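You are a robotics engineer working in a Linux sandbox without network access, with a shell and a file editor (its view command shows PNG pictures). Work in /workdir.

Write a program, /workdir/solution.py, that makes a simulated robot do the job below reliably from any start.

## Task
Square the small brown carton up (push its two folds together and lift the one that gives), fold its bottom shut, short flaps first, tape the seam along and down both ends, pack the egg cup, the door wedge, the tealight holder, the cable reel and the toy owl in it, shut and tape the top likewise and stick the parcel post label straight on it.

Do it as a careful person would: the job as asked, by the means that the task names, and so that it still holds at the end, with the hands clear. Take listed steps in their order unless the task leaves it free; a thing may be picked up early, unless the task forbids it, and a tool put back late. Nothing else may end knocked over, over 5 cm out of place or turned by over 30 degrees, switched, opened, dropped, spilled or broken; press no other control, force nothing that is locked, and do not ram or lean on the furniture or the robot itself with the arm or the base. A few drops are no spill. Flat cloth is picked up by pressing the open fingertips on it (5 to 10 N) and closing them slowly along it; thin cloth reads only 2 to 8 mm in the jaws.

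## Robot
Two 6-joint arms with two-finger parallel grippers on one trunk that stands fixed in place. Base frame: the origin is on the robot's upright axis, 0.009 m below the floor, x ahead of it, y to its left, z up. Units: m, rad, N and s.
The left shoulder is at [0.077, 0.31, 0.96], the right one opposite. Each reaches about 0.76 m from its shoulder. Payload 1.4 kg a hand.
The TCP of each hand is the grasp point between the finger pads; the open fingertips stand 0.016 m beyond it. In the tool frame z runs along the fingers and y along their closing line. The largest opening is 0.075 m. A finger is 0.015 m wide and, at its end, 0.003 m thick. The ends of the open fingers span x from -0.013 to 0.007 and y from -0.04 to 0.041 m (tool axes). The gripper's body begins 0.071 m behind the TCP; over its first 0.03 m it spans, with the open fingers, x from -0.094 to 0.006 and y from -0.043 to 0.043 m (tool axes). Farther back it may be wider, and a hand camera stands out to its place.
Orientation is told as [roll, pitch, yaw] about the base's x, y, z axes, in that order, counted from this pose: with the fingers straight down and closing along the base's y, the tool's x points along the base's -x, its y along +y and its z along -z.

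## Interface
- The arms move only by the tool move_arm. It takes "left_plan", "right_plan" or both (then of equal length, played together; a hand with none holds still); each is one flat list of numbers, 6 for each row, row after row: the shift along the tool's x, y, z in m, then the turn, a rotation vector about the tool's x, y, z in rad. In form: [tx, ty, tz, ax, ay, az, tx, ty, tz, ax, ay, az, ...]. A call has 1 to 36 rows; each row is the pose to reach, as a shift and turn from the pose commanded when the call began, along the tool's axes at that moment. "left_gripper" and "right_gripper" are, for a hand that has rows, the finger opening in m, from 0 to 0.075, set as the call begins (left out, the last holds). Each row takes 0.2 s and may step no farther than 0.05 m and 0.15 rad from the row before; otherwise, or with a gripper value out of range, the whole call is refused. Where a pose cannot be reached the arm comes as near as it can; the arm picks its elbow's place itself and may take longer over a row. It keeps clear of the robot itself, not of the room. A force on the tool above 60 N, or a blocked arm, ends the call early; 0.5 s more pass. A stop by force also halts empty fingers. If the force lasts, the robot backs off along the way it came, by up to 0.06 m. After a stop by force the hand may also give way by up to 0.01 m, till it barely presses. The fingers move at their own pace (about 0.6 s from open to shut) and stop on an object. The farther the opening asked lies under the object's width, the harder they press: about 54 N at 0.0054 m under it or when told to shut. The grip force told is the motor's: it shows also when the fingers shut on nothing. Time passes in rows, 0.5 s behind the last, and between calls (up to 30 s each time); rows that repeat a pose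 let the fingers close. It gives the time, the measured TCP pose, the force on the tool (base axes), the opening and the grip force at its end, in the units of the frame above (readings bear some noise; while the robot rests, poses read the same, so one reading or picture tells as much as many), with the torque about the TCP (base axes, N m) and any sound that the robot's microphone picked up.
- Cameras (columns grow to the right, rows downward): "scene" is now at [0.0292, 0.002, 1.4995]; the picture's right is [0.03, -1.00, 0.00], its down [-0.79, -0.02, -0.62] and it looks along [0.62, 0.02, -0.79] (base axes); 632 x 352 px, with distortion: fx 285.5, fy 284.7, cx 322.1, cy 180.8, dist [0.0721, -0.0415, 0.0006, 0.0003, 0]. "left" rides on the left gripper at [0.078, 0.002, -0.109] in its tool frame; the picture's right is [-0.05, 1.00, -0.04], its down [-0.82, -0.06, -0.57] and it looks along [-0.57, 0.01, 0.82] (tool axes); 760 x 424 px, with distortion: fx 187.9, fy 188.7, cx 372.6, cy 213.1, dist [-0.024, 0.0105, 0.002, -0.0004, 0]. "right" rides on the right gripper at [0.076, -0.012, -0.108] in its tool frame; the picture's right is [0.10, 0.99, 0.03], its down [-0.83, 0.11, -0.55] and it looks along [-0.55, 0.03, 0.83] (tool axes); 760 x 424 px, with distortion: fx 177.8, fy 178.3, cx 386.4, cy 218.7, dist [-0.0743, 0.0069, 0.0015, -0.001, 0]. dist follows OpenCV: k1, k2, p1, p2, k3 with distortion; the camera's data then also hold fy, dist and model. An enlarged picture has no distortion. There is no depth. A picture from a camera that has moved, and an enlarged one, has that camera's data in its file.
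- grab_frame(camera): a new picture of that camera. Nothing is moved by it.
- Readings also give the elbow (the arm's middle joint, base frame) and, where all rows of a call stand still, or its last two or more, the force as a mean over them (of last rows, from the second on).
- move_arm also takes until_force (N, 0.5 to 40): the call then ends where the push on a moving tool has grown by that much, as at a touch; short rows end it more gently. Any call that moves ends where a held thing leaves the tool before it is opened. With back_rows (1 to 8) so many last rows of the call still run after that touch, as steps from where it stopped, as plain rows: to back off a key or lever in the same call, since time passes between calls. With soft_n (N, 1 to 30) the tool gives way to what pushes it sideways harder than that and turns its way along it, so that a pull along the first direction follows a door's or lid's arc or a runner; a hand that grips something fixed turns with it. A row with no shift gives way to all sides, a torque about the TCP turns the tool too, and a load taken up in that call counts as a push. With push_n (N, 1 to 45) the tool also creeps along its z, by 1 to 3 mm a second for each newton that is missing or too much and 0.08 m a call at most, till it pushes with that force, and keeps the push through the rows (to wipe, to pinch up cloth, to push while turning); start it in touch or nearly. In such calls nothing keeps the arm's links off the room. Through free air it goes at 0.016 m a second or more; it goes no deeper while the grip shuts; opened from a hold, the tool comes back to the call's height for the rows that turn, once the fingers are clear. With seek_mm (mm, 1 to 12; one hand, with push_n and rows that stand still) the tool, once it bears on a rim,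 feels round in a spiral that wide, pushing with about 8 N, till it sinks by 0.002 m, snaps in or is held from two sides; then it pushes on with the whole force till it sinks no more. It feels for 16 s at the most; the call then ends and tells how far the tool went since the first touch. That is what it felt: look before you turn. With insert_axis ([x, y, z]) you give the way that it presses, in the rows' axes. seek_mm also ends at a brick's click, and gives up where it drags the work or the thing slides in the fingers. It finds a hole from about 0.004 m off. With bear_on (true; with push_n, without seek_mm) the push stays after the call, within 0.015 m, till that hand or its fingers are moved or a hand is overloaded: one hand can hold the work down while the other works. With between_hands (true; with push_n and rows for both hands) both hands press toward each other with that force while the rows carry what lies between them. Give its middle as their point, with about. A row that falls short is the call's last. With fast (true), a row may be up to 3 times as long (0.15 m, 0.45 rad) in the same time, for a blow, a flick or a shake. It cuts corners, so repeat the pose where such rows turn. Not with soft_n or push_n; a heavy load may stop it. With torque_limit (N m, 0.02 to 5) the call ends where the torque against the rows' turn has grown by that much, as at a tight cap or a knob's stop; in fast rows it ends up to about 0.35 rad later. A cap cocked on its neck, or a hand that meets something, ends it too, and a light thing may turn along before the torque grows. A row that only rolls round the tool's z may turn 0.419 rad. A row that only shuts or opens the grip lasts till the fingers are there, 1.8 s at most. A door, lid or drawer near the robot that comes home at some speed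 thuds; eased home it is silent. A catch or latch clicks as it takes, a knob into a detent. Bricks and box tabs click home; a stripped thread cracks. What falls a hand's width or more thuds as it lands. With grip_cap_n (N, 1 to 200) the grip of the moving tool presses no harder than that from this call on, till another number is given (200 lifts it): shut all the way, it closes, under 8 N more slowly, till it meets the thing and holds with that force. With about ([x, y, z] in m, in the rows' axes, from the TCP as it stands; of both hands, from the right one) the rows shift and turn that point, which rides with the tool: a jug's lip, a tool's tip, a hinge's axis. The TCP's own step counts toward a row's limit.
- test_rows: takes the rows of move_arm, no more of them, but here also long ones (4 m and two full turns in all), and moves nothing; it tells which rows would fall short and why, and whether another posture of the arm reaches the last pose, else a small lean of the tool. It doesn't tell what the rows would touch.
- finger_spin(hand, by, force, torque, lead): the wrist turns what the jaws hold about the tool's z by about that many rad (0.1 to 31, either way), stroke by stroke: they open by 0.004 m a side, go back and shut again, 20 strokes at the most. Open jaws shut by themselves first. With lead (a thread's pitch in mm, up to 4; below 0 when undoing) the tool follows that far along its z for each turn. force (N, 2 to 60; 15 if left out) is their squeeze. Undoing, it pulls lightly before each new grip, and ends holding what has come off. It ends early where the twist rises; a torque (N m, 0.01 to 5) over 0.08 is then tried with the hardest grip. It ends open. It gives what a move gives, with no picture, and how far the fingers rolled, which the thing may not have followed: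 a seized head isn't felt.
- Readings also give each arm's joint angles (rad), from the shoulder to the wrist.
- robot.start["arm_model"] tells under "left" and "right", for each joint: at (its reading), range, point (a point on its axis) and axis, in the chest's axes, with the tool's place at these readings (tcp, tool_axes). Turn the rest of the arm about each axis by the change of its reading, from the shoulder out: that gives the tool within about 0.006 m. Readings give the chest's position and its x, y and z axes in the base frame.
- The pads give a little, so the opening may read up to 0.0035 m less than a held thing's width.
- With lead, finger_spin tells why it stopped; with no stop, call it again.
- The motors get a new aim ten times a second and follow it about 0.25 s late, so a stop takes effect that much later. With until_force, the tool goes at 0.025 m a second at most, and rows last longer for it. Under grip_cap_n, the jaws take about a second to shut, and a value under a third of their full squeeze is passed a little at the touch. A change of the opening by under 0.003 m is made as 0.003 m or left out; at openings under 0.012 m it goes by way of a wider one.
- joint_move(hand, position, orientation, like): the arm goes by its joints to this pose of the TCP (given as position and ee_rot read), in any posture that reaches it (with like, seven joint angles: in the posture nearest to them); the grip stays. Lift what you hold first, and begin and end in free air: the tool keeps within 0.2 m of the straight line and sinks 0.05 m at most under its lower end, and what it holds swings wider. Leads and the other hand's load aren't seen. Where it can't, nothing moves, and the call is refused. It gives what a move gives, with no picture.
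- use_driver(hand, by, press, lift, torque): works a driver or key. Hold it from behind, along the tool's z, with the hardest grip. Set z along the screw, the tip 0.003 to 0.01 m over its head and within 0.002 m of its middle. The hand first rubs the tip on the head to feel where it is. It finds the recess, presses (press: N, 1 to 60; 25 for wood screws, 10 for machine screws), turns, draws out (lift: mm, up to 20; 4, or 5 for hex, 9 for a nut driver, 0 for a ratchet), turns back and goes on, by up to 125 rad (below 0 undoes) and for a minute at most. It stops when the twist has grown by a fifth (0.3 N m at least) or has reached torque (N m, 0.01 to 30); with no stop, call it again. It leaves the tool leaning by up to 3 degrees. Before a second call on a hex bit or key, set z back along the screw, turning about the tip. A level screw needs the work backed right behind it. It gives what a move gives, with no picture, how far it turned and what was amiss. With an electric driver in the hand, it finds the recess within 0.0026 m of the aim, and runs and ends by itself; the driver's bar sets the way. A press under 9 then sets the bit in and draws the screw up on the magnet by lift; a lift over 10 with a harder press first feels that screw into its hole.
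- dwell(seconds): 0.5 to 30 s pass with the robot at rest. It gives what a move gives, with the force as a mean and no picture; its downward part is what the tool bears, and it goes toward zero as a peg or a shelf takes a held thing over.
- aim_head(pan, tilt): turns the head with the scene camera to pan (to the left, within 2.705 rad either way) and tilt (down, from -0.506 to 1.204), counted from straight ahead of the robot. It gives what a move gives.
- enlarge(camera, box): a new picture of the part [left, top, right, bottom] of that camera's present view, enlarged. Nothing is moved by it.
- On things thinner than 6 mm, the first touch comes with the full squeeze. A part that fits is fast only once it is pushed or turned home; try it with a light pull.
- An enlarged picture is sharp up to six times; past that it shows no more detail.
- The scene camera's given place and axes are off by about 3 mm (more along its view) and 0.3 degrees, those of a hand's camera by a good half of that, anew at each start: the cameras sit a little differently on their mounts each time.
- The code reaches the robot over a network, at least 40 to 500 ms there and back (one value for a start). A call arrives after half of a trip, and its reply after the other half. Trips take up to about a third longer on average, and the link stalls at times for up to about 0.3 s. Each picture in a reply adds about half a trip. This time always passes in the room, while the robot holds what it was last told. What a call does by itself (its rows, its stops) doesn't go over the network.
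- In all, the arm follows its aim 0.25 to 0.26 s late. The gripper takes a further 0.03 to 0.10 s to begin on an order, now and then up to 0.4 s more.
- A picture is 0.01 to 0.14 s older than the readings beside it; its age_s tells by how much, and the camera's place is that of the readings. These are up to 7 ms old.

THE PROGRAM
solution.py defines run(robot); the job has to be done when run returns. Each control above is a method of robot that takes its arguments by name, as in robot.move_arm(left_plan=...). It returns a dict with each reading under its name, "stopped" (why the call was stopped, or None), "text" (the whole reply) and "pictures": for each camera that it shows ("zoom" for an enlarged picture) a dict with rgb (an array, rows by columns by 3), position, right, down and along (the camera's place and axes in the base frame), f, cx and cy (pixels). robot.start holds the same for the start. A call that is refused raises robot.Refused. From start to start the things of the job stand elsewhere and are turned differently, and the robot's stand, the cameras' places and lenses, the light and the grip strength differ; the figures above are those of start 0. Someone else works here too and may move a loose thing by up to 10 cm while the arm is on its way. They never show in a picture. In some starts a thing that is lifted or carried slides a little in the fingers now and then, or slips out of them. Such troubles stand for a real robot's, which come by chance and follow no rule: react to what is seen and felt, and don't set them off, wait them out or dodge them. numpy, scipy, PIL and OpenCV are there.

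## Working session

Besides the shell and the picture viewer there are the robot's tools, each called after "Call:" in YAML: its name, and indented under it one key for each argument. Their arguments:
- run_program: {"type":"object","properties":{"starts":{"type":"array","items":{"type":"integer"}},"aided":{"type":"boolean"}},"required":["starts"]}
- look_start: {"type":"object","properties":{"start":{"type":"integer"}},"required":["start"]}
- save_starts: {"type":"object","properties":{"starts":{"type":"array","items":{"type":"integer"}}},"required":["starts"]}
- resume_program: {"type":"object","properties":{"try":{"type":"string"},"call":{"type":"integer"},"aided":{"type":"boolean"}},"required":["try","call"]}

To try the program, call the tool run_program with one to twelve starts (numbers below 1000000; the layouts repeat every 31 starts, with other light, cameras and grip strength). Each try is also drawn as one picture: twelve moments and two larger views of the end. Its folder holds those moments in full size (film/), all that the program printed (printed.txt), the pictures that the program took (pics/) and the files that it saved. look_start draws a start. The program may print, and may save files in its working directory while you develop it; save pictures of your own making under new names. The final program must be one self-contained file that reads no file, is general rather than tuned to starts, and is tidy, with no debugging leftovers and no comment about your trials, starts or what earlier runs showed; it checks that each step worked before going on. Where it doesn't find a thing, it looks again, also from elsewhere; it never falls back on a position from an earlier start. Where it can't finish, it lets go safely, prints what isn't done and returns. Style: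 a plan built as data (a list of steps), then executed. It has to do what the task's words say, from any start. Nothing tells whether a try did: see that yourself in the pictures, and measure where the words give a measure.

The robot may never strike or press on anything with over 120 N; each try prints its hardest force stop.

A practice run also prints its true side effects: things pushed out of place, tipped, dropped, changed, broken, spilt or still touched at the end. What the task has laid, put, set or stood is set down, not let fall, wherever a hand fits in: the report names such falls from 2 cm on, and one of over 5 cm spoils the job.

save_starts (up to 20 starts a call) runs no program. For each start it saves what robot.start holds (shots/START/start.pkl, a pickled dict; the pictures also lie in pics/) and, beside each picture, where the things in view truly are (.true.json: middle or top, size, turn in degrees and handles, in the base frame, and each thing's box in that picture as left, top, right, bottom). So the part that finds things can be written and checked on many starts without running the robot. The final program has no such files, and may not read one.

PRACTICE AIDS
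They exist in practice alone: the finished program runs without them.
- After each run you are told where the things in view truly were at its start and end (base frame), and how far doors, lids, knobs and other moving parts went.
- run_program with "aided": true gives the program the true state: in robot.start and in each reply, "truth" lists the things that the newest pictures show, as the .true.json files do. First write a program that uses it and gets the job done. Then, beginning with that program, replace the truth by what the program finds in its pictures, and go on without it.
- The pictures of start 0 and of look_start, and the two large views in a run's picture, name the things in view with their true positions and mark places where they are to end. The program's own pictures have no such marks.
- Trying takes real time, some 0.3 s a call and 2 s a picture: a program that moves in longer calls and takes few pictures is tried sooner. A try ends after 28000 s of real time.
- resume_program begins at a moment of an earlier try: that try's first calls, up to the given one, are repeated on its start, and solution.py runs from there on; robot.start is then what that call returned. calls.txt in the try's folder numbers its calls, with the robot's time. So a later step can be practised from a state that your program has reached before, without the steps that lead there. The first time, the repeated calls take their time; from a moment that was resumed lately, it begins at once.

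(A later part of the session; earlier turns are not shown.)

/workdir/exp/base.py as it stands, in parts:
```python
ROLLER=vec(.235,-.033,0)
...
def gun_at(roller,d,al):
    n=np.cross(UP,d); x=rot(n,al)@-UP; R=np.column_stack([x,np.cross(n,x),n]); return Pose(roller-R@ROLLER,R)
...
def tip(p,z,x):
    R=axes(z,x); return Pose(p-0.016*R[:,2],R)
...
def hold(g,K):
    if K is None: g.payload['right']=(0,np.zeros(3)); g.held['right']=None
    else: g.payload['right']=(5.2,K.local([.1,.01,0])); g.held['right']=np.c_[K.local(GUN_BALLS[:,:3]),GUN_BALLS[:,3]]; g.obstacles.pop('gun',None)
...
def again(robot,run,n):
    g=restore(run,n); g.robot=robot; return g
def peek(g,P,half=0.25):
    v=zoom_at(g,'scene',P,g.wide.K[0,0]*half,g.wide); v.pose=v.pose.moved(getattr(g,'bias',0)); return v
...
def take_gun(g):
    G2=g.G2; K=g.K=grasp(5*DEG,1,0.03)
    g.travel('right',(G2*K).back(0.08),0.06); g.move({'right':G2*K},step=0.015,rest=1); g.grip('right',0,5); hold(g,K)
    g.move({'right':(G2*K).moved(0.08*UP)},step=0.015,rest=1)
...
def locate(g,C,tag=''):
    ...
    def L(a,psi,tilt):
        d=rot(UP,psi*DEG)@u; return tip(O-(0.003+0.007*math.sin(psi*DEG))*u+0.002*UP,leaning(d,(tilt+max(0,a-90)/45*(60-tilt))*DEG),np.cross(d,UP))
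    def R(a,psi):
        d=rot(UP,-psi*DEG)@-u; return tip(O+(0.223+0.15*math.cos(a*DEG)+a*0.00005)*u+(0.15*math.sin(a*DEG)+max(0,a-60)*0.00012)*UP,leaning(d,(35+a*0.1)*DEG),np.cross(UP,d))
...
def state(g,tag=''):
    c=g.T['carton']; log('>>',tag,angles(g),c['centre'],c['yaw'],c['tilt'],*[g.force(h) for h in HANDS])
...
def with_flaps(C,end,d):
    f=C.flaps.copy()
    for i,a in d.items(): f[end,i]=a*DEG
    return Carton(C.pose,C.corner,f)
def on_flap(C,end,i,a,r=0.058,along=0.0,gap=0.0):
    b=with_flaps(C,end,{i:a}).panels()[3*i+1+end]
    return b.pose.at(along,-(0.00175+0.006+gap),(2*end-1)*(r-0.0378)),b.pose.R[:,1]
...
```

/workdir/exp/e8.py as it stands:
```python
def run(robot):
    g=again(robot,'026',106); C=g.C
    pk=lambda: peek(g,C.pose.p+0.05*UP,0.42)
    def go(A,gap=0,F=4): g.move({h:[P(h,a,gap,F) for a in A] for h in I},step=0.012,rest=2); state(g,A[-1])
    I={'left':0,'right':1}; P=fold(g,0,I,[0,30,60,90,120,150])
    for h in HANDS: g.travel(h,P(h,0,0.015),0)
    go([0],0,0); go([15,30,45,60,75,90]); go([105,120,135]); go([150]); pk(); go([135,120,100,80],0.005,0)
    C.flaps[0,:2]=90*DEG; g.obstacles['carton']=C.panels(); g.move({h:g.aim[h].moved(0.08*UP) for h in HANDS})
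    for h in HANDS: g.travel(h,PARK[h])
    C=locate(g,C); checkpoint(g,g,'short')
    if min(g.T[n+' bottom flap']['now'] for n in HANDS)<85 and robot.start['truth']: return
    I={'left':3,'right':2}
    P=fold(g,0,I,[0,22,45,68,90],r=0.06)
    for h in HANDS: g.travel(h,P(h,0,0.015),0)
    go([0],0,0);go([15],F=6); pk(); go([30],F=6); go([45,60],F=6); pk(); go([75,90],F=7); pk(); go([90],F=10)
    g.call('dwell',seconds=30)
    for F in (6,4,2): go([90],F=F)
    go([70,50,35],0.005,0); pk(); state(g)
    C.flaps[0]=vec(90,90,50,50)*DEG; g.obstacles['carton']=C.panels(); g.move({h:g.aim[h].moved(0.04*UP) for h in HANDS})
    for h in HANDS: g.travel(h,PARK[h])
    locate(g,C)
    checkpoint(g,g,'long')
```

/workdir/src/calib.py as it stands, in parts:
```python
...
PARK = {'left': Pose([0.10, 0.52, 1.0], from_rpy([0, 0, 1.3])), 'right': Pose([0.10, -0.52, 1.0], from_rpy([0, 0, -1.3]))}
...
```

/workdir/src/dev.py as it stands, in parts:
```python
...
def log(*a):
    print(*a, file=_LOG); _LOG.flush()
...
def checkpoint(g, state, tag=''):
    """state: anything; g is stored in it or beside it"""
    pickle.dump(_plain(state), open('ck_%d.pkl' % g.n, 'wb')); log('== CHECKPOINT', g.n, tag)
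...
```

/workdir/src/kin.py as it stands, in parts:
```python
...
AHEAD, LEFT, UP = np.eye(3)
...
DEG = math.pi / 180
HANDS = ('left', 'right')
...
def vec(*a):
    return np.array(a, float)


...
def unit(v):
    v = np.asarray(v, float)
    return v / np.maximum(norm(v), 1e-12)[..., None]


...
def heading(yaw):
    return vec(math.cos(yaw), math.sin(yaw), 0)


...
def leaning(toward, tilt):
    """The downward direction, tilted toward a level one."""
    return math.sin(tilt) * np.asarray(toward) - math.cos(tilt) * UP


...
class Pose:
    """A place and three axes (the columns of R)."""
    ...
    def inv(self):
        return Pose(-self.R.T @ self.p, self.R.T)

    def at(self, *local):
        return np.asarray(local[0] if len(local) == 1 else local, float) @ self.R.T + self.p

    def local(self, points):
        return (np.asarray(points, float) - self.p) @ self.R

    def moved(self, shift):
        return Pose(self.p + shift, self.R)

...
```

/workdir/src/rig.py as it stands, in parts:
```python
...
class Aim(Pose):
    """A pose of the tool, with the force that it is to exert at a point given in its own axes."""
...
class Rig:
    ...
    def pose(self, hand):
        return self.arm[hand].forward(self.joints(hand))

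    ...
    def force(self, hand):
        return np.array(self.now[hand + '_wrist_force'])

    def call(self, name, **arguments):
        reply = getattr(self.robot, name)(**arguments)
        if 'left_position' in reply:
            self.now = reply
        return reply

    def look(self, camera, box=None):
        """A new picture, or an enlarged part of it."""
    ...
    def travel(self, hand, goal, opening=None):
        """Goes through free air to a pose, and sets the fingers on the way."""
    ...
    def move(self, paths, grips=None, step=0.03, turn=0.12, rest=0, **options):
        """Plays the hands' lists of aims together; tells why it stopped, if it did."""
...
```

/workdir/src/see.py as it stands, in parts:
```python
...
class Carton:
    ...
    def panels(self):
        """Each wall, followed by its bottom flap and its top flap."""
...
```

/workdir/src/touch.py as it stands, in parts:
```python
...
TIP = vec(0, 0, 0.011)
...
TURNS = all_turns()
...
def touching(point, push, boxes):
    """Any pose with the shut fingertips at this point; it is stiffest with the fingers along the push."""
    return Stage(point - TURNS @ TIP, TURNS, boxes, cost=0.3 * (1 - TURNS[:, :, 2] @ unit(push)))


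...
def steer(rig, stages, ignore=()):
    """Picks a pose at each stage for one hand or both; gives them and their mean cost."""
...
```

View /workdir/tmp/a.png

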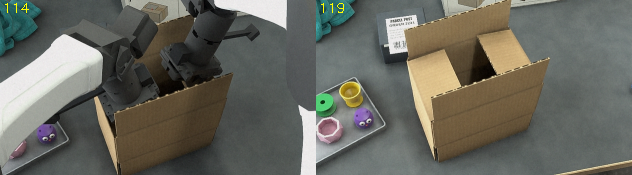

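```bash
cd /workdir
sed -i "s/go(\[150\]); pk();/go([150]); g.call('dwell',seconds=20);/" exp/e8.py; ./mk e8
```

```text
(no output)
```

Call:
resume_program:
  try: "026_start6"
  call: 106
  aided: true

```text
start 6: the program ran to its end; ended at 492 s after 35 calls; force stops 0; side effects: none; picture: runs/031_start6/film.png
truly, at the start (base frame, m): small brown carton middle [0.425, -0.142, 0.747], turned -108.0 degrees; egg cup middle [0.553, 0.073, 0.771], turned -117.0 degrees; small brown carton inside top [0.382, -0.128, 0.823], turned -108.0 degrees; door wedge middle [0.495, 0.215, 0.765], turned -164.0 degrees; tealight holder middle [0.479, 0.135, 0.765], turned 154.0 degrees; cable reel middle [0.552, 0.139, 0.762], turned 97.0 degrees; toy owl middle [0.485, 0.058, 0.77], turned -80.0 degrees; parcel post label middle [0.663, -0.077, 0.82], turned -96.0 degrees; small brown carton left bottom flap middle [0.354, -0.083, 0.753], turned to 0.0 degrees (shut 90.0, open 0.0); small brown carton front bottom flap middle [0.34, -0.115, 0.747], turned to 0.0 degrees (shut 90.0, open 0.0); small brown carton left wall middle [0.435, -0.108, 0.753], turned to 2.0 degrees (shut 90.0, open 0.0); small brown carton back bottom flap middle [0.295, -0.258, 0.756], turned to 0.0 degrees (shut 90.0, open 0.0); small brown carton back wall middle [0.379, -0.285, 0.756], turned to 178.0 degrees (shut 90.0, open 0.0); small brown carton right bottom flap middle [0.288, -0.292, 0.749], turned to -0.0 degrees (shut 90.0, open 0.0); small brown carton left top flap middle [0.516, -0.134, 0.753], turned to 0.0 degrees (shut 90.0, open 0.0); small brown carton front top flap middle [0.509, -0.168, 0.747], turned to 0.0 degrees (shut 90.0, open 0.0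)
truly, at the end (base frame, m): small brown carton middle [0.282, -0.18, 0.871], turned -90.0 degrees; egg cup middle [0.555, 0.074, 0.771], turned -117.0 degrees; door wedge middle [0.497, 0.215, 0.765], turned -164.0 degrees; tealight holder middle [0.481, 0.135, 0.765], turned 155.0 degrees; cable reel middle [0.554, 0.14, 0.762], turned 97.0 degrees; toy owl middle [0.488, 0.058, 0.77], turned -80.0 degrees; parcel post label middle [0.663, -0.077, 0.82], turned -96.0 degrees; small brown carton right wall middle [0.358, -0.294, 0.871], turned to 88.6 degrees (shut 90.0, open 0.0); small brown carton right bottom flap middle [0.359, -0.256, 0.916], turned to 93.5 degrees (shut 90.0, open 0.0); blue tape gun middle [0.342, -0.709, 0.774], turned -115.0 degrees; small brown carton right top flap middle [0.357, -0.294, 0.786], turned to 0.0 degrees (shut 90.0, open 0.0); small brown carton front bottom flap middle [0.312, -0.18, 0.945], turned to 53.3 degrees (shut 90.0, open 0.0); small brown carton front top flap middle [0.283, -0.18, 0.783], turned to 1.7 degrees (shut 90.0, open 0.0)
truly, parts that move: small brown carton left bottom flap turns from 90 (shut) to 0 (open) degrees: 0 at the start, 0 to 158.3 on the way, 96.3 at the end; small brown carton front bottom flap turns from 90 (shut) to 0 (open) degrees: 0 at the start, 0 to 90.5 on the way, 53.3 at the end; small brown carton left wall turns from 90 (shut) to 0 (open) degrees: 2 at the start, 2 to 88.6 on the way, 88.6 at the end; small brown carton back bottom flap turns from 90 (shut) to 0 (open) degrees: 0 at the start, -1.2 to 20.6 on the way, 8.2 at the end; small brown carton back wall turns from 90 (shut) to 0 (open) degrees: 178 at the start, 91.4 to 178 on the way, 91.4 at the end; small brown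 carton right bottom flap turns from 90 (shut) to 0 (open) degrees: -0 at the start, -0 to 153.9 on the way, 93.5 at the end; small brown carton left top flap turns from 90 (shut) to 0 (open) degrees: 0 at the start, 0 to 0 on the way, -0 at the end; small brown carton front top flap turns from 90 (shut) to 0 (open) degrees: 0 at the start, 0 to 4.3 on the way, 1.7 at the end
```

```bash
cd /workdir && ./lg; ALL=1 ./zs - 3 420
```

```text
runs/031_start6
steer 0.97 {'left': array([0.1, 0. , 0. , 0.1, 0.2, 1.4]), 'right': array([0.2, 0. , 0. , 0.1, 0.2, 1. ])}
>> 0 bbf:-1 btf:0? bw:92 fbf:0 ftf:1 lbf:1 ltf:0 lw:88 rbf:0 rtf:0 rw:88 [0.355, -0.182, 0.871] -85.0 90 [-2.3  1.9 -0.9] [ 2.1 -1.6  1.4]
>> 90 bbf:-1 btf:0? bw:92 fbf:0 ftf:1 lbf:89 ltf:0 lw:88 rbf:86 rtf:0 rw:88 [0.356, -0.182, 0.871] -85.0 90 [1.2 0.3 3.4] [ 0.7 -2.3  4.3]
>> 135 bbf:-1 btf:0? bw:92 fbf:0 ftf:1? lbf:139 ltf:0 lw:88 rbf:136 rtf:0 rw:88 [0.356, -0.182, 0.871] -85.0 90 [-0.9 -1.4  1. ] [-1.1  1.1  1.3]
>> 150 bbf:-1 btf:0? bw:92 fbf:0 ftf:1? lbf:158 ltf:0 lw:88 rbf:153 rtf:0 rw:88 [0.356, -0.182, 0.871] -85.0 90 [-1.4 -0.4 -0.2] [-1.7  3.4  1. ]
>> 80 bbf:-1 btf:0? bw:92 fbf:0 ftf:1? lbf:96 ltf:0 lw:88 rbf:93 rtf:0 rw:88 [0.356, -0.182, 0.871] -85.0 90 [-0.8  1.6 -0.6] [ 0.   0.3 -1.3]
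locate  [ 0.4308 -0.1766  0.8717] yaw -84.7 corner 87.9 [90. 90. -3. -0.  0.  1.  0.  1.] 0.98 | front [ 0.3541 -0.181   0.8715] [0.356, -0.182, 0.871] -85.0 bbf:-1 btf:0? bw:92 fbf:0 ftf:1? lbf:96 ltf:0 lw:88 rbf:93 rtf:0 rw:88
== CHECKPOINT 119 short
steer 0.76 {'left': array([0. , 0. , 0.1, 0.1, 0.2]), 'right': array([1.2, 0.4, 0.1, 0.1, 0. ])}
>> 0 bbf:0 btf:0? bw:92 fbf:1 ftf:0 lbf:96 ltf:0? lw:88 rbf:93 rtf:0? rw:88 [0.347, -0.183, 0.871] -85.0 90 [-1.4  0.7  0.5] [2.7 0.5 1.5]
>> 15 bbf:19 btf:0? bw:92 fbf:15 ftf:0 lbf:96 ltf:0? lw:87 rbf:93 rtf:0? rw:87 [0.347, -0.181, 0.871] -85.0 90 [-6.7  0.6  0.5] [7.2 1.7 1.1]
>> 30 bbf:20 btf:0? bw:92 fbf:30 ftf:0 lbf:96 ltf:0? lw:87 rbf:93 rtf:0? rw:87 [0.347, -0.181, 0.871] -85.0 90 [-6.6  1.5  1.8] [8.1 2.2 2.3]
>> 60 bbf:17 btf:-1 bw:92 fbf:71 ftf:4 lbf:96 ltf:0? lw:87 rbf:93 rtf:0? rw:87 [0.319, -0.183, 0.871] -86.0 90 [-3.4  0.8  3.7] [4.4 0.4 3.6]
>> 90 bbf:18 btf:-1 bw:92 fbf:90 ftf:3 lbf:96 ltf:0? lw:87 rbf:93 rtf:0? rw:87 [0.306, -0.179, 0.871] -87.0 90 [-2.7  3.5  7.8] [4.8 1.3 5. ]
>> 90 bbf:19 btf:-1 bw:92 fbf:90 ftf:3 lbf:96 ltf:0? lw:87 rbf:93 rtf:0? rw:87 [0.306, -0.179, 0.871] -87.0 90 [-2.9  2.3 10.9] [4.1 0.7 4.3]
>> 90 bbf:16 btf:-1 bw:92 fbf:90 ftf:3 lbf:96 ltf:0? lw:87 rbf:93 rtf:0? rw:87 [0.296, -0.178, 0.871] -88.0 90 [-1.2  1.3  4.2] [3.  1.7 1.8]
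>> 90 bbf:15 btf:-1 bw:92 fbf:88 ftf:3 lbf:96 ltf:0? lw:87 rbf:93 rtf:0? rw:87 [0.289, -0.177, 0.871] -89.0 90 [-1.8  1.2  2.8] [ 1.1 -0.7 -0.5]
>> 90 bbf:11 btf:-1 bw:91 fbf:85 ftf:3 lbf:96 ltf:0? lw:88 rbf:93 rtf:0? rw:88 [0.283, -0.177, 0.871] -90.0 90 [-0.2  0.8  1.6] [ 2.1 -0.3  0.7]
>> 35 bbf:8 btf:0 bw:91 fbf:53 ftf:3? lbf:96 ltf:0? lw:88 rbf:93 rtf:0? rw:88 [0.282, -0.18, 0.871] -90.0 90 [ 0.5 -1.4  0.3] [-1.6  0.3 -0.9]
>>  bbf:8 btf:0 bw:91 fbf:53 ftf:3? lbf:96 ltf:0? lw:88 rbf:93 rtf:0? rw:88 [0.282, -0.18, 0.871] -90.0 90 [ 0.5 -1.4  0.3] [-1.6  0.3 -0.9]
locate  [ 0.4091 -0.1832  0.8717] yaw -90.4 corner 84.8 [90. 90. 48. 51. -0.  1.  0.  1.] 0.37 | front [ 0.3327 -0.1759  0.8715] [0.282, -0.18, 0.871] -90.0 bbf:8 btf:0 bw:91 fbf:53 ftf:1 lbf:96 ltf:0? lw:88 rbf:93 rtf:0 rw:88
== CHECKPOINT 141 long
6
```

View /workdir/tmp/a.png

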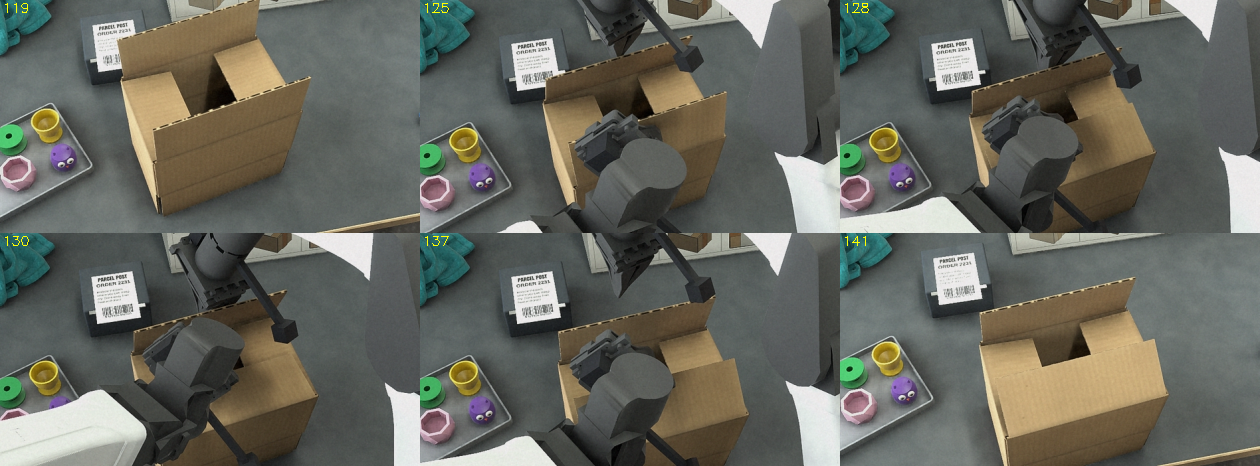

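```bash
cd /workdir
cat > exp/e9.py <<'E'
def run(robot):
    g=again(robot,'031',141); C=g.C; C.pose=Pose([0.359,-0.18,C.pose.p[2]],C.pose.R); C.corner=88*DEG; C.flaps[0]=vec(95,93,8,53)*DEG; C=locate(g,C)
    pk=lambda: peek(g,C.pose.p+0.05*UP,0.42); v=-C.pose.R[:,1]; log(v)
    A=[8,25,45,68,90]; sc=lambda a: with_flaps(C,0,{2:90,3:90}).panels()
    def pt(a):
        b=with_flaps(C,0,{2:a}).panels()[7]; e=b.pose.at(0.04,0,-0.0378); w=np.clip((a-40)/40,0,1)
        return (1-w)*(e+0.026*v-0.008*UP)+w*on_flap(C,0,2,a,0.055,0.04)[0]
    S=[]
    for a in A:
        s=touching(pt(a),-UP,sc(a)); s.cost+=(a<50)*20*(TURNS[:,:,2]@unit(v+UP)+0.1)**2; S.append(s)
    pl=on_flap(C,0,3,90,0.06,0.05)[0]
    W,_=steer(g,{'right':S,'left':[touching(pl,-UP,with_flaps(C,0,{2:a,3:90}).panels()) for a in A]}); log(W)
    RL=W['left'][0].R; L=lambda a,gap=0: Pose(on_flap(C,0,3,a,0.06,0.05,gap)[0]-RL@TIP,RL)
    g.travel('left',L(53,0.015),0); g.move({'left':[L(53),Aim(L(70),-3*UP),Aim(L(90),-15*UP)]},step=0.01); state(g)
    g.obstacles['carton']=with_flaps(C,0,{3:90}).panels()
    g.travel('right',W['right'][0].moved(0.03*UP+0.01*v),0); g.move({'right':W['right'][0]},step=0.01); pk(); state(g)
    for k,f in enumerate([unit(v+UP)*6,unit(v+UP)*6,unit(.4*v+UP)*6,UP*8]):
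        g.move({'right':Aim(W['right'][k+1],-f),'left':Aim(W['left'][k+1],-15*UP)},step=0.01,rest=1); pk(); state(g)
    g.call('dwell',seconds=30)
    g.move({h:[W[h][-1],W[h][-1].moved(0.07*UP)] for h in HANDS},step=0.015)
    C.flaps[0,2:]=53*DEG; g.obstacles['carton']=C.panels()
    for h in HANDS: g.travel(h,PARK[h])
    locate(g,C); checkpoint(g,g,'long')
    take_gun(g); g.look('right'); checkpoint(g,g,'gun')
E
./mk e9; python3 src/fake.py 031 141
```

```text
[ 1.     -0.0061  0.0025]
steer 0.14 {'right': array([0.1, 0.1, 0.1, 0.1, 0.1]), 'left': array([0., 0., 0., 0., 0.])}
{'right': [[0.4450 -0.2292 0.9966 | 23.8 -44.2 15.1], [0.4235 -0.2291 0.9902 | 23.8 -44.2 15.1], [0.4013 -0.2290 0.9749 | 23.8 -44.2 15.1], [0.3827 -0.2289 0.9551 | 23.8 -44.2 15.1], [0.3746 -0.2288 0.9373 | 23.8 -44.2 1
== CHECKPOINT 160 long
== CHECKPOINT 165 gun
sim 58 s, cpu 1 s
```

Call:
resume_program:
  try: "031_start6"
  call: 141
  aided: true

```text
start 6: the program ran to its end; ended at 587 s after 26 calls; force stops 0; side effects: order gun is still touched; picture: runs/032_start6/film.png
truly, at the start (base frame, m): small brown carton middle [0.425, -0.142, 0.747], turned -108.0 degrees; egg cup middle [0.553, 0.073, 0.771], turned -117.0 degrees; small brown carton inside top [0.382, -0.128, 0.823], turned -108.0 degrees; door wedge middle [0.495, 0.215, 0.765], turned -164.0 degrees; tealight holder middle [0.479, 0.135, 0.765], turned 154.0 degrees; cable reel middle [0.552, 0.139, 0.762], turned 97.0 degrees; toy owl middle [0.485, 0.058, 0.77], turned -80.0 degrees; parcel post label middle [0.663, -0.077, 0.82], turned -96.0 degrees; small brown carton left bottom flap middle [0.354, -0.083, 0.753], turned to 0.0 degrees (shut 90.0, open 0.0); small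 brown carton front bottom flap middle [0.34, -0.115, 0.747], turned to 0.0 degrees (shut 90.0, open 0.0); small brown carton left wall middle [0.435, -0.108, 0.753], turned to 2.0 degrees (shut 90.0, open 0.0); small brown carton back bottom flap middle [0.295, -0.258, 0.756], turned to 0.0 degrees (shut 90.0, open 0.0); small brown carton back wall middle [0.379, -0.285, 0.756], turned to 178.0 degrees (shut 90.0, open 0.0); small brown carton right bottom flap middle [0.288, -0.292, 0.749], turned to -0.0 degrees (shut 90.0, open 0.0); small brown carton left top flap middle [0.516, -0.134, 0.753], turned to 0.0 degrees (shut 90.0, open 0.0); small brown carton front top flap middle [0.509, -0.168, 0.747], turned to 0.0 degrees (shut 90.0, open 0.0)
truly, at the end (base frame, m): small brown carton middle [0.287, -0.18, 0.871], turned -92.0 degrees; egg cup middle [0.555, 0.074, 0.771], turned -117.0 degrees; door wedge middle [0.497, 0.215, 0.765], turned -164.0 degrees; tealight holder middle [0.481, 0.135, 0.765], turned 155.0 degrees; cable reel middle [0.554, 0.14, 0.762], turned 97.0 degrees; toy owl middle [0.488, 0.058, 0.77], turned -80.0 degrees; parcel post label middle [0.663, -0.077, 0.82], turned -96.0 degrees; blue tape gun middle [0.338, -0.714, 0.821], turned -115.0 degrees; small brown carton right wall middle [0.361, -0.294, 0.871], turned to 89.6 degrees (shut 90.0, open 0.0); small brown carton right top flap middle [0.36, -0.294, 0.786], turned to 0.0 degrees (shut 90.0, open 0.0); small brown carton right bottom flap middle [0.362, -0.256, 0.916], turned to 93.6 degrees (shut 90.0, open 0.0)
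truly, parts that move: small brown carton left bottom flap turns from 90 (shut) to 0 (open) degrees: 0 at the start, 0 to 158.3 on the way, 96.3 at the end; small brown carton front bottom flap turns from 90 (shut) to 0 (open) degrees: 0 at the start, 0 to 90.6 on the way, 53.4 at the end; small brown carton left wall turns from 90 (shut) to 0 (open) degrees: 2 at the start, 2 to 89.6 on the way, 89.6 at the end; small brown carton back bottom flap turns from 90 (shut) to 0 (open) degrees: 0 at the start, -1.2 to 90.5 on the way, 53.3 at the end; small brown carton back wall turns from 90 (shut) to 0 (open) degrees: 178 at the start, 90.4 to 178 on the way, 90.4 at the end; small brown carton right bottom flap turns from 90 (shut) to 0 (open) degrees: -0 at the start, -0 to 153.9 on the way, 93.6 at the end; small brown carton left top flap turns from 90 (shut) to 0 (open) degrees: 0 at the start, 0 to 0 on the way, -0 at the end; small brown carton front top flap turns from 90 (shut) to 0 (open) degrees: 0 at the start, -0.6 to 4.3 on the way, -0.5 at the end
```

```bash
cd /workdir && ./lg; ALL=1 ./zs - 3 420
```

```text
runs/032_start6
locate  [ 0.3569 -0.182   0.8723] yaw -90.6 corner 88.7 [95. 93.  8. 53. -0.  1.  0.  1.] 0.99 | front [ 0.2801 -0.1795  0.8719] [0.282, -0.18, 0.871] -90.0 bbf:8 btf:0 bw:91 fbf:53 ftf:1 lbf:96 ltf:0? lw:88 rbf:93 rtf:0 rw:88
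[ 0.9999 -0.0097  0.0055]
steer 0.14 {'right': array([0.1, 0.1, 0.1, 0.1, 0.1]), 'left': array([0., 0., 0., 0., 0.])}
{'right': [[0.4423 -0.2302 0.9976 | 23.8 -44.2 15.1], [0.4209 -0.2300 0.9911 | 23.8 -44.2 15.1], [0.3988 -0.2298 0.9758 | 23.8 -44.2 15.1], [0.3802 -0.2298 0.9559 | 23.8 -44.2 15.1], [0.3722 -0.2298 0.9381 | 23.8 -44.2 15.1]], 'left': [[0.3384 -0.1265 0.9405 |
>>  bbf:8 btf:0? bw:91 fbf:90 ftf:0 lbf:96 ltf:0 lw:88 rbf:93 rtf:0 rw:88 [0.285, -0.18, 0.871] -90.0 90 [-2.4  0.7 16.2] [ 0.9 -0.4 -0.5]
>>  bbf:8 btf:0? bw:91 fbf:90 ftf:0 lbf:96 ltf:0 lw:88 rbf:93 rtf:0? rw:88 [0.285, -0.18, 0.871] -90.0 90 [-1.4 -0.4 16. ] [ 0.9 -1.   1.6]
>>  bbf:27 btf:0? bw:91 fbf:90 ftf:0? lbf:96 ltf:0 lw:88 rbf:93 rtf:0? rw:88 [0.284, -0.18, 0.871] -90.0 90 [-2.   0.8 17.3] [ 3.4 -1.8  5.1]
>>  bbf:41 btf:0? bw:91 fbf:90 ftf:0? lbf:96 ltf:0 lw:88 rbf:93 rtf:0? rw:88 [0.283, -0.18, 0.871] -90.0 90 [-1.8 -0.1 16.5] [ 4.3 -0.1  5.4]
>>  bbf:66 btf:0? bw:91 fbf:90 ftf:0? lbf:96 ltf:0 lw:88 rbf:93 rtf:0? rw:88 [0.283, -0.18, 0.871] -90.0 90 [-1.6  0.6 17. ] [3.  0.2 4.9]
>>  bbf:90 btf:0? bw:91 fbf:90 ftf:0? lbf:96 ltf:0 lw:88 rbf:93 rtf:0 rw:88 [0.283, -0.18, 0.871] -90.0 90 [-0.6 -0.5 16. ] [0.  0.6 7.7]
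locate  [ 0.3619 -0.1818  0.872 ] yaw -91.7 corner 89.6 [95. 93. 53. 52. -0.  0.  0. -0.] 0.73 | front [ 0.2852 -0.179   0.8718] [0.287, -0.18, 0.871] -92.0 bbf:53 btf:0? bw:90 fbf:53 ftf:0 lbf:96 ltf:0? lw:89 rbf:93 rtf:0 rw:89
== CHECKPOINT 162 long
== CHECKPOINT 167 gun
8
```

View /workdir/tmp/a.png

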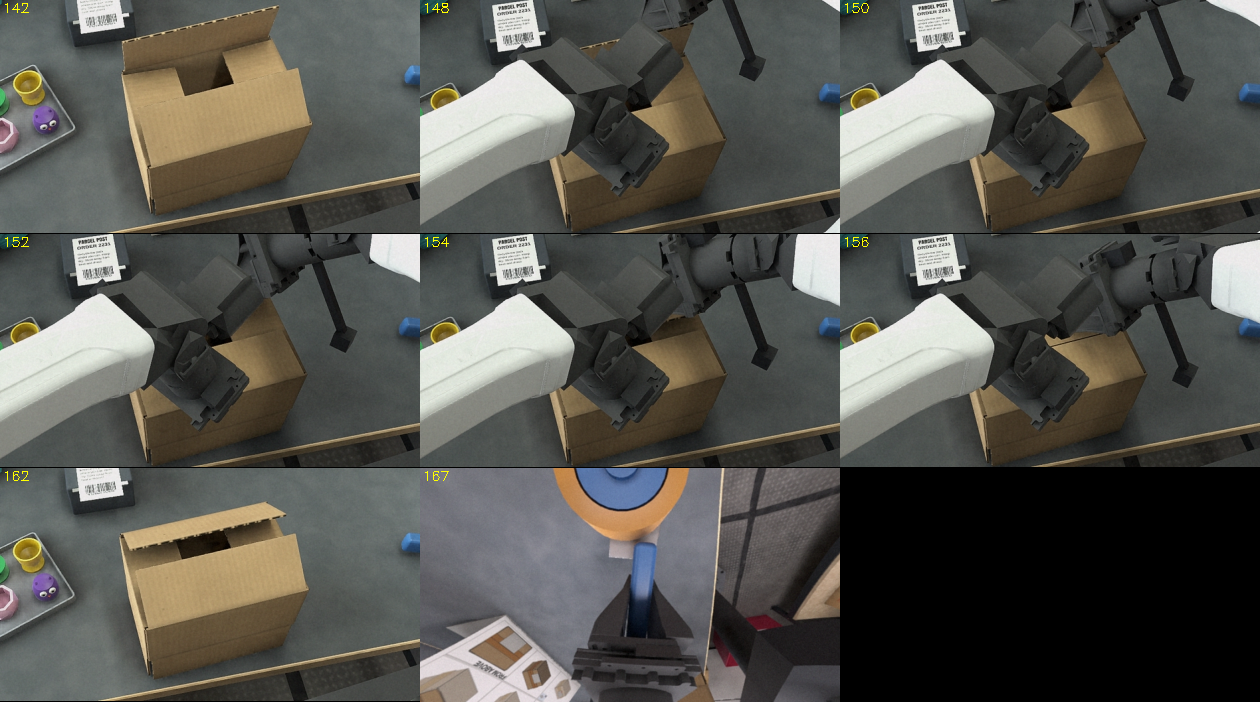

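```bash
cd /workdir
cat exp/e5.py; ALL=1 ./zs 018 3 420
```

```text
def run(robot):
    g=begin(robot)
    regrip_gun(g); checkpoint(g,g,'gun turned')
    take_gun(g); K=g.K
    C=g.C.pose; u=C.R[:,0]; v=C.R[:,2]; d=-u; M=vec(*C.p[:2],g.zt)
    def R(s,z,al,F=(0,0)): return Aim(gun_at(M+s*d+(z+0.0125)*UP,d,al*DEG)*K,F[0]*d+F[1]*UP,K.local(ROLLER))
    g.travel('right',R(-0.15,0.06,0)); g.look('scene'); g.look('right'); log(g.T['blue tape gun'],g.pose('right')*K.inv())
    L=tip(M+0.16*d-0.06*v+0.007*UP,leaning(u,30*DEG),-v)
    g.travel('left',L.moved(0.04*UP),0); g.move({'left':Aim(L,-15*UP)},step=0.01,rest=1)
    checkpoint(g,g,'ready')
    def show(tag):
        p=(g.pose('right')*K.inv()).at(ROLLER); log('>>',tag,(p-M)@d,(p-M)@v,p[2]-g.zt-0.0125,g.force('right')@d,g.force('right')[2],g.now['right_torque']); peek(g,M-0.05*d+0.03*UP,0.3); g.look('left')
    g.move({'right':[R(-0.15,0.012,0),R(-0.15,0.012,0,(0,-8))]},step=0.01,rest=3); show('press')
    g.move({'right':R(-0.09,0.012,0,(0,-8))},step=0.01,rest=2); show('roll')
    g.move({'right':R(-0.03,0.03,0)},step=0.01,rest=2); show('lift')
    g.move({'right':R(0.0,0.06,0)},step=0.01,rest=2); show('lift')
    checkpoint(g,g,'pulled')
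    g.move({'right':R(0.0,0.06,-35)},step=0.01,turn=0.06,rest=2); show('tilt')
    g.move({'right':R(0.03,0.09,-35)},step=0.01,rest=2); show('pull')
11
```

View /workdir/tmp/a.png

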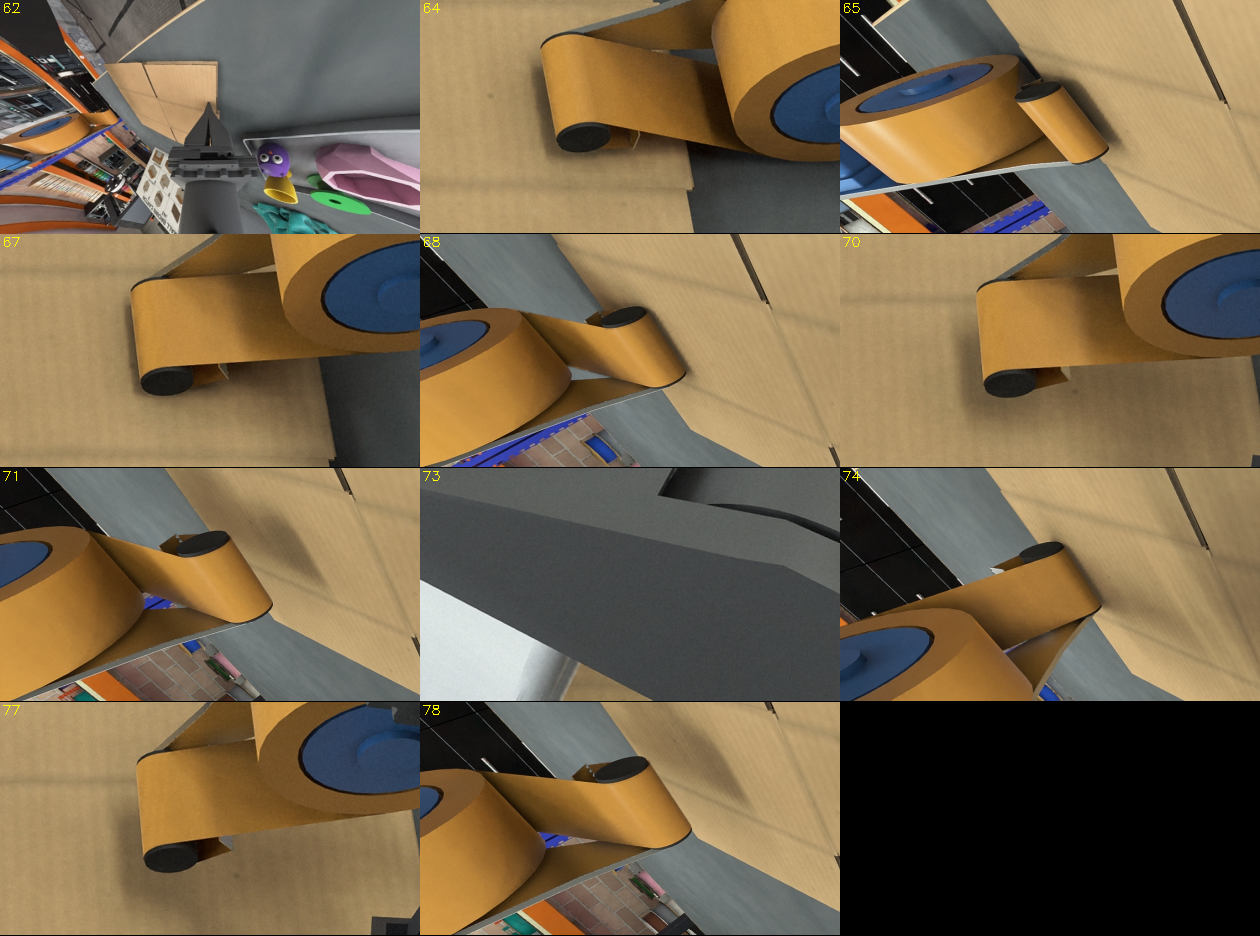

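```bash
cd /workdir && cat > exp/e10.py <<'E'
def run(robot):
    g=again(robot,'032',167); C=g.C; K=g.K
    u=unit(C.pose.R[:,0]*[1,1,0]); d=-u; v=np.cross(UP,u); M=C.pose.p+0.0523*UP
    def R(s,z,al,F=(0,0)): return Aim(gun_at(M+s*d+z*UP,d,al*DEG)*K,F[0]*d+F[1]*UP,K.local(ROLLER))
    def L(z,F=0): return Aim(tip(M+0.05*d+z*UP,leaning(u,30*DEG),-u),-F*UP)
    g.travel('left',L(0.07),0.06); g.move({'left':[L(0.045),L(0.03,10),L(0.002,18),L(0.002,24)]},step=0.01,rest=1); state(g)
    g.obstacles['carton']=with_flaps(C,0,{2:90,3:90}).panels()
    A=-0.1135-0.0125
    def show(tag):
        p=(g.pose('right')*K.inv()).at(ROLLER)-M; peek(g,M-0.07*d,0.3); log('>>',tag,np.round([p@d,p@v,p[2]],4),g.force('right')); state(g)
    g.travel('right',R(A-0.025,-0.05,-25)); show('ready'); checkpoint(g,g,'ready')
    g.move({'right':[R(A,-0.05,-25),R(A,-0.05,-25,(6,0))]},step=0.008,rest=3); show('press')
    g.move({'right':R(A,-0.01,-25,(6,0))},step=0.008,rest=2); show('up')
    g.move({'right':[R(-0.1135-0.0125*math.cos(a),0.0125*math.sin(a),-25+a*15,(6*math.cos(a),-6*math.sin(a))) for a in np.linspace(0,math.pi/2,5)]+[R(-0.09,0.0125,0,(0,-8))]},step=0.008,rest=2); show('top')
    g.move({'right':R(-0.04,0.0125,0,(0,-8))},step=0.008,rest=2); show('top'); checkpoint(g,g,'top')
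E
./mk e10; python3 src/fake.py 032 167
```

```text
sim 0 s, cpu 0 sTraceback (most recent call last):
  File "/workdir/src/fake.py", line 30, in <module>
    try: G['run'](r)
         ~~~~~~~~^^^
  File "/workdir/solution.py", line 1007, in run
    g.travel('left',L(0.07),0.06); g.move({'left':[L(0.045),L(0.03,10),L(0.002,18),L(0.002,24)]},step=0.01,rest=1); state(g)
    ~~~~~~~~^^^^^^^^^^^^^^^^^^^^^
  File "/workdir/solution.py", line 386, in travel
    raise Failed('the %s arm cannot reach there' % hand)
<run_path>.Failed: the left arm cannot reach there
```

Call:
resume_program:
  try: "032_start6"
  call: 167
  aided: true

```text
start 6: the program crashed; ended at 587 s after 0 calls; force stops 0; side effects: order gun is still touched; picture: runs/033_start6/film.png
truly, at the start (base frame, m): small brown carton middle [0.425, -0.142, 0.747], turned -108.0 degrees; egg cup middle [0.553, 0.073, 0.771], turned -117.0 degrees; small brown carton inside top [0.382, -0.128, 0.823], turned -108.0 degrees; door wedge middle [0.495, 0.215, 0.765], turned -164.0 degrees; tealight holder middle [0.479, 0.135, 0.765], turned 154.0 degrees; cable reel middle [0.552, 0.139, 0.762], turned 97.0 degrees; toy owl middle [0.485, 0.058, 0.77], turned -80.0 degrees; parcel post label middle [0.663, -0.077, 0.82], turned -96.0 degrees; small brown carton left bottom flap middle [0.354, -0.083, 0.753], turned to 0.0 degrees (shut 90.0, open 0.0); small brown carton front bottom flap middle [0.34, -0.115, 0.747], turned to 0.0 degrees (shut 90.0, open 0.0); small brown carton left wall middle [0.435, -0.108, 0.753], turned to 2.0 degrees (shut 90.0, open 0.0); small brown carton back bottom flap middle [0.295, -0.258, 0.756], turned to 0.0 degrees (shut 90.0, open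 0.0); small brown carton back wall middle [0.379, -0.285, 0.756], turned to 178.0 degrees (shut 90.0, open 0.0); small brown carton right bottom flap middle [0.288, -0.292, 0.749], turned to -0.0 degrees (shut 90.0, open 0.0); small brown carton left top flap middle [0.516, -0.134, 0.753], turned to 0.0 degrees (shut 90.0, open 0.0); small brown carton front top flap middle [0.509, -0.168, 0.747], turned to 0.0 degrees (shut 90.0, open 0.0)
truly, at the end (base frame, m): small brown carton middle [0.287, -0.18, 0.871], turned -92.0 degrees; egg cup middle [0.555, 0.074, 0.771], turned -117.0 degrees; door wedge middle [0.497, 0.215, 0.765], turned -164.0 degrees; tealight holder middle [0.481, 0.135, 0.765], turned 155.0 degrees; cable reel middle [0.554, 0.14, 0.762], turned 97.0 degrees; toy owl middle [0.488, 0.058, 0.77], turned -80.0 degrees; parcel post label middle [0.663, -0.077, 0.82], turned -96.0 degrees; blue tape gun middle [0.338, -0.714, 0.821], turned -115.0 degrees; small brown carton right wall middle [0.361, -0.294, 0.871], turned to 89.6 degrees (shut 90.0, open 0.0); small brown carton right top flap middle [0.36, -0.294, 0.786], turned to 0.0 degrees (shut 90.0, open 0.0); small brown carton right bottom flap middle [0.362, -0.256, 0.916], turned to 93.6 degrees (shut 90.0, open 0.0)
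truly, parts that move: small brown carton left bottom flap turns from 90 (shut) to 0 (open) degrees: 0 at the start, 0 to 96.3 on the way, 96.3 at the end; small brown carton front bottom flap turns from 90 (shut) to 0 (open) degrees: 0 at the start, 0 to 90.6 on the way, 53.4 at the end; small brown carton left wall turns from 90 (shut) to 0 (open) degrees: 2 at the start, 2 to 89.6 on the way, 89.6 at the end; small brown carton back bottom flap turns from 90 (shut) to 0 (open) degrees: 0 at the start, 0 to 90.5 on the way, 53.3 at the end; small brown carton back wall turns from 90 (shut) to 0 (open) degrees: 178 at the start, 90.4 to 178 on the way, 90.4 at the end; small brown carton right bottom flap turns from 90 (shut) to 0 (open) degrees: -0 at the start, -0 to 93.8 on the way, 93.6 at the end; small brown carton left top flap turns from 90 (shut) to 0 (open) degrees: 0 at the start, 0 to 0 on the way, -0 at the end; small brown carton front top flap turns from 90 (shut) to 0 (open) degrees: 0 at the start, -0.6 to 1.7 on the way, -0.5 at the end
Traceback (most recent call last):
  File "solution.py", line 1007, in run
    g.travel('left',L(0.07),0.06); g.move({'left':[L(0.045),L(0.03,10),L(0.002,18),L(0.002,24)]},step=0.01,rest=1); state(g)
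    ~~~~~~~~^^^^^^^^^^^^^^^^^^^^^
  File "solution.py", line 386, in travel
    raise Failed('the %s arm cannot reach there' % hand)
<run_path>.Failed: the left arm cannot reach there
```

```bash
cd /workdir && ./lg; ALL=1 ./zs - 3 420
```

```text
runs/033_start6
Traceback (most recent call last):
  File "/workdir/./zs", line 6, in <module>
    vs=[v for v in views(run) if (v.zoom or os.environ.get('ALL')) and (len(a)<5 or int(a[4])<=v.n<=int(a[5]))]
                   ~~~~~^^^^^
  File "/workdir/src/tools.py", line 45, in views
    rs=recs(run); k=sum(r['name'] in('grab_frame','enlarge') for r in rs)
  File "/workdir/src/tools.py", line 37, in recs
    with open(rundir(run)+'/rec.pkl','rb') as f:
         ~~~~^^^^^^^^^^^^^^^^^^^^^^^^^^^^^
FileNotFoundError: [Errno 2] No such file or directory: '/workdir/runs/033_start6/rec.pkl'
```

View /workdir/tmp/a.png

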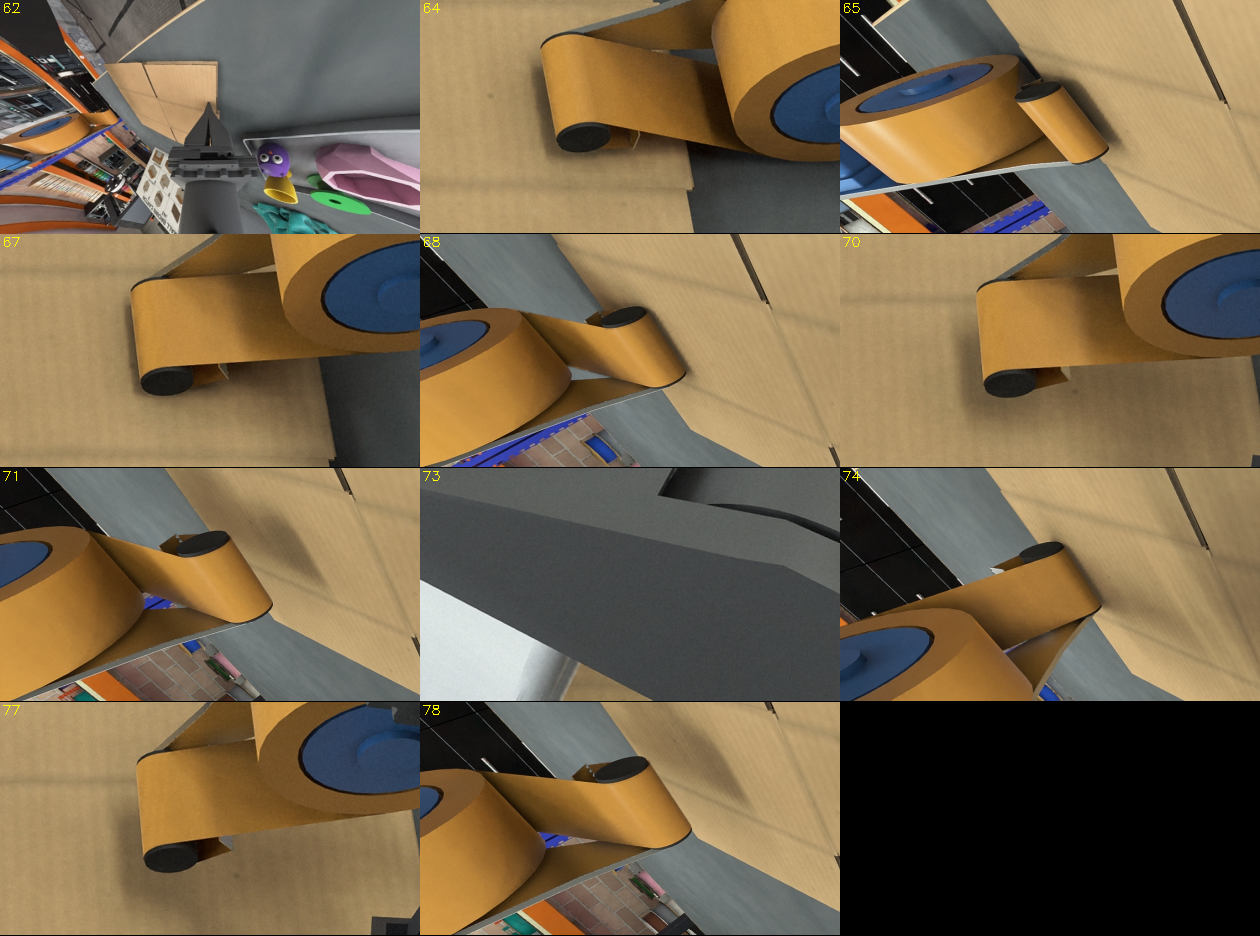

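```bash
cd /workdir && sed -i "s/^a=sys.argv;/os.system('rm -f tmp\/a.png'); a=sys.argv;/" zs && python3 - <<'E'
s=open('exp/e10.py').read()
s=s.replace("leaning(u,30*DEG),-u),-F*UP)","leaning(w,45*DEG),-w),-F*UP)").replace("    def R(s","    w=heading(-70*DEG)\n    def R(s")
open('exp/e10.py','w').write(s)
E
./mk e10; python3 src/fake.py 032 167
```

```text
== CHECKPOINT 171 ready
== CHECKPOINT 179 top
sim 29 s, cpu 0 s
```

Call:
resume_program:
  try: "032_start6"
  call: 167
  aided: true

```text
start 6: the program ran to its end; ended at 618 s after 12 calls; force stops 0; side effects: order box back bottom is still touched; order box front bottom is still touched; order gun is still touched; picture: runs/034_start6/film.png
truly, at the start (base frame, m): small brown carton middle [0.425, -0.142, 0.747], turned -108.0 degrees; egg cup middle [0.553, 0.073, 0.771], turned -117.0 degrees; small brown carton inside top [0.382, -0.128, 0.823], turned -108.0 degrees; door wedge middle [0.495, 0.215, 0.765], turned -164.0 degrees; tealight holder middle [0.479, 0.135, 0.765], turned 154.0 degrees; cable reel middle [0.552, 0.139, 0.762], turned 97.0 degrees; toy owl middle [0.485, 0.058, 0.77], turned -80.0 degrees; parcel post label middle [0.663, -0.077, 0.82], turned -96.0 degrees; small brown carton left bottom flap middle [0.354, -0.083, 0.753], turned to 0.0 degrees (shut 90.0, open 0.0); small brown carton front bottom flap middle [0.34, -0.115, 0.747], turned to 0.0 degrees (shut 90.0, open 0.0); small brown carton left wall middle [0.435, -0.108, 0.753], turned to 2.0 degrees (shut 90.0, open 0.0); small brown carton back bottom flap middle [0.295, -0.258, 0.756], turned to 0.0 degrees (shut 90.0, open 0.0); small brown carton back wall middle [0.379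, -0.285, 0.756], turned to 178.0 degrees (shut 90.0, open 0.0); small brown carton right bottom flap middle [0.288, -0.292, 0.749], turned to -0.0 degrees (shut 90.0, open 0.0); small brown carton left top flap middle [0.516, -0.134, 0.753], turned to 0.0 degrees (shut 90.0, open 0.0); small brown carton front top flap middle [0.509, -0.168, 0.747], turned to 0.0 degrees (shut 90.0, open 0.0)
truly, at the end (base frame, m): small brown carton middle [0.286, -0.179, 0.871], turned -92.0 degrees; small brown carton inside top [0.363, -0.182, 0.916], turned -92.0 degrees; door wedge middle [0.497, 0.215, 0.765], turned -164.0 degrees; tealight holder middle [0.481, 0.135, 0.765], turned 155.0 degrees; cable reel middle [0.554, 0.14, 0.762], turned 97.0 degrees; toy owl middle [0.488, 0.058, 0.77], turned -80.0 degrees; parcel post label middle [0.663, -0.077, 0.82], turned -96.0 degrees; small brown carton left bottom flap middle [0.365, -0.108, 0.914], turned to 96.3 degrees (shut 90.0, open 0.0); small brown carton front bottom flap middle [0.325, -0.181, 0.922], turned to 90.7 degrees (shut 90.0, open 0.0); small brown carton left wall middle [0.366, -0.07, 0.871], turned to 89.6 degrees (shut 90.0, open 0.0); small brown carton back bottom flap middle [0.402, -0.184, 0.922], turned to 90.7 degrees (shut 90.0, open 0.0); blue tape gun middle [0.353, -0.321, 1.016], turned -74.0 degrees; small brown carton back wall middle [0.44, -0.185, 0.871], turned to 90.4 degrees (shut 90.0, open 0.0); small brown carton right bottom flap middle [0.361, -0.256, 0.914], turned to 95.5 degrees (shut 90.0, open 0.0); small brown carton left top flap middle [0.366, -0.07, 0.786], turned to -0.0 degrees (shut 90.0, open 0.0); small brown carton front top flap middle [0.286, -0.179, 0.783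], turned to -0.2 degrees (shut 90.0, open 0.0)
truly, parts that move: small brown carton left bottom flap turns from 90 (shut) to 0 (open) degrees: 0 at the start, 0 to 96.3 on the way, 96.3 at the end; small brown carton front bottom flap turns from 90 (shut) to 0 (open) degrees: 0 at the start, 0 to 90.7 on the way, 90.7 at the end; small brown carton left wall turns from 90 (shut) to 0 (open) degrees: 2 at the start, 2 to 89.6 on the way, 89.6 at the end; small brown carton back bottom flap turns from 90 (shut) to 0 (open) degrees: 0 at the start, 0 to 90.7 on the way, 90.7 at the end; small brown carton back wall turns from 90 (shut) to 0 (open) degrees: 178 at the start, 90.4 to 178 on the way, 90.4 at the end; small brown carton right bottom flap turns from 90 (shut) to 0 (open) degrees: -0 at the start, -0 to 95.5 on the way, 95.5 at the end; small brown carton left top flap turns from 90 (shut) to 0 (open) degrees: 0 at the start, 0 to 0 on the way, -0 at the end; small brown carton front top flap turns from 90 (shut) to 0 (open) degrees: 0 at the start, -0.2 to 0 on the way, -0.2 at the end
```

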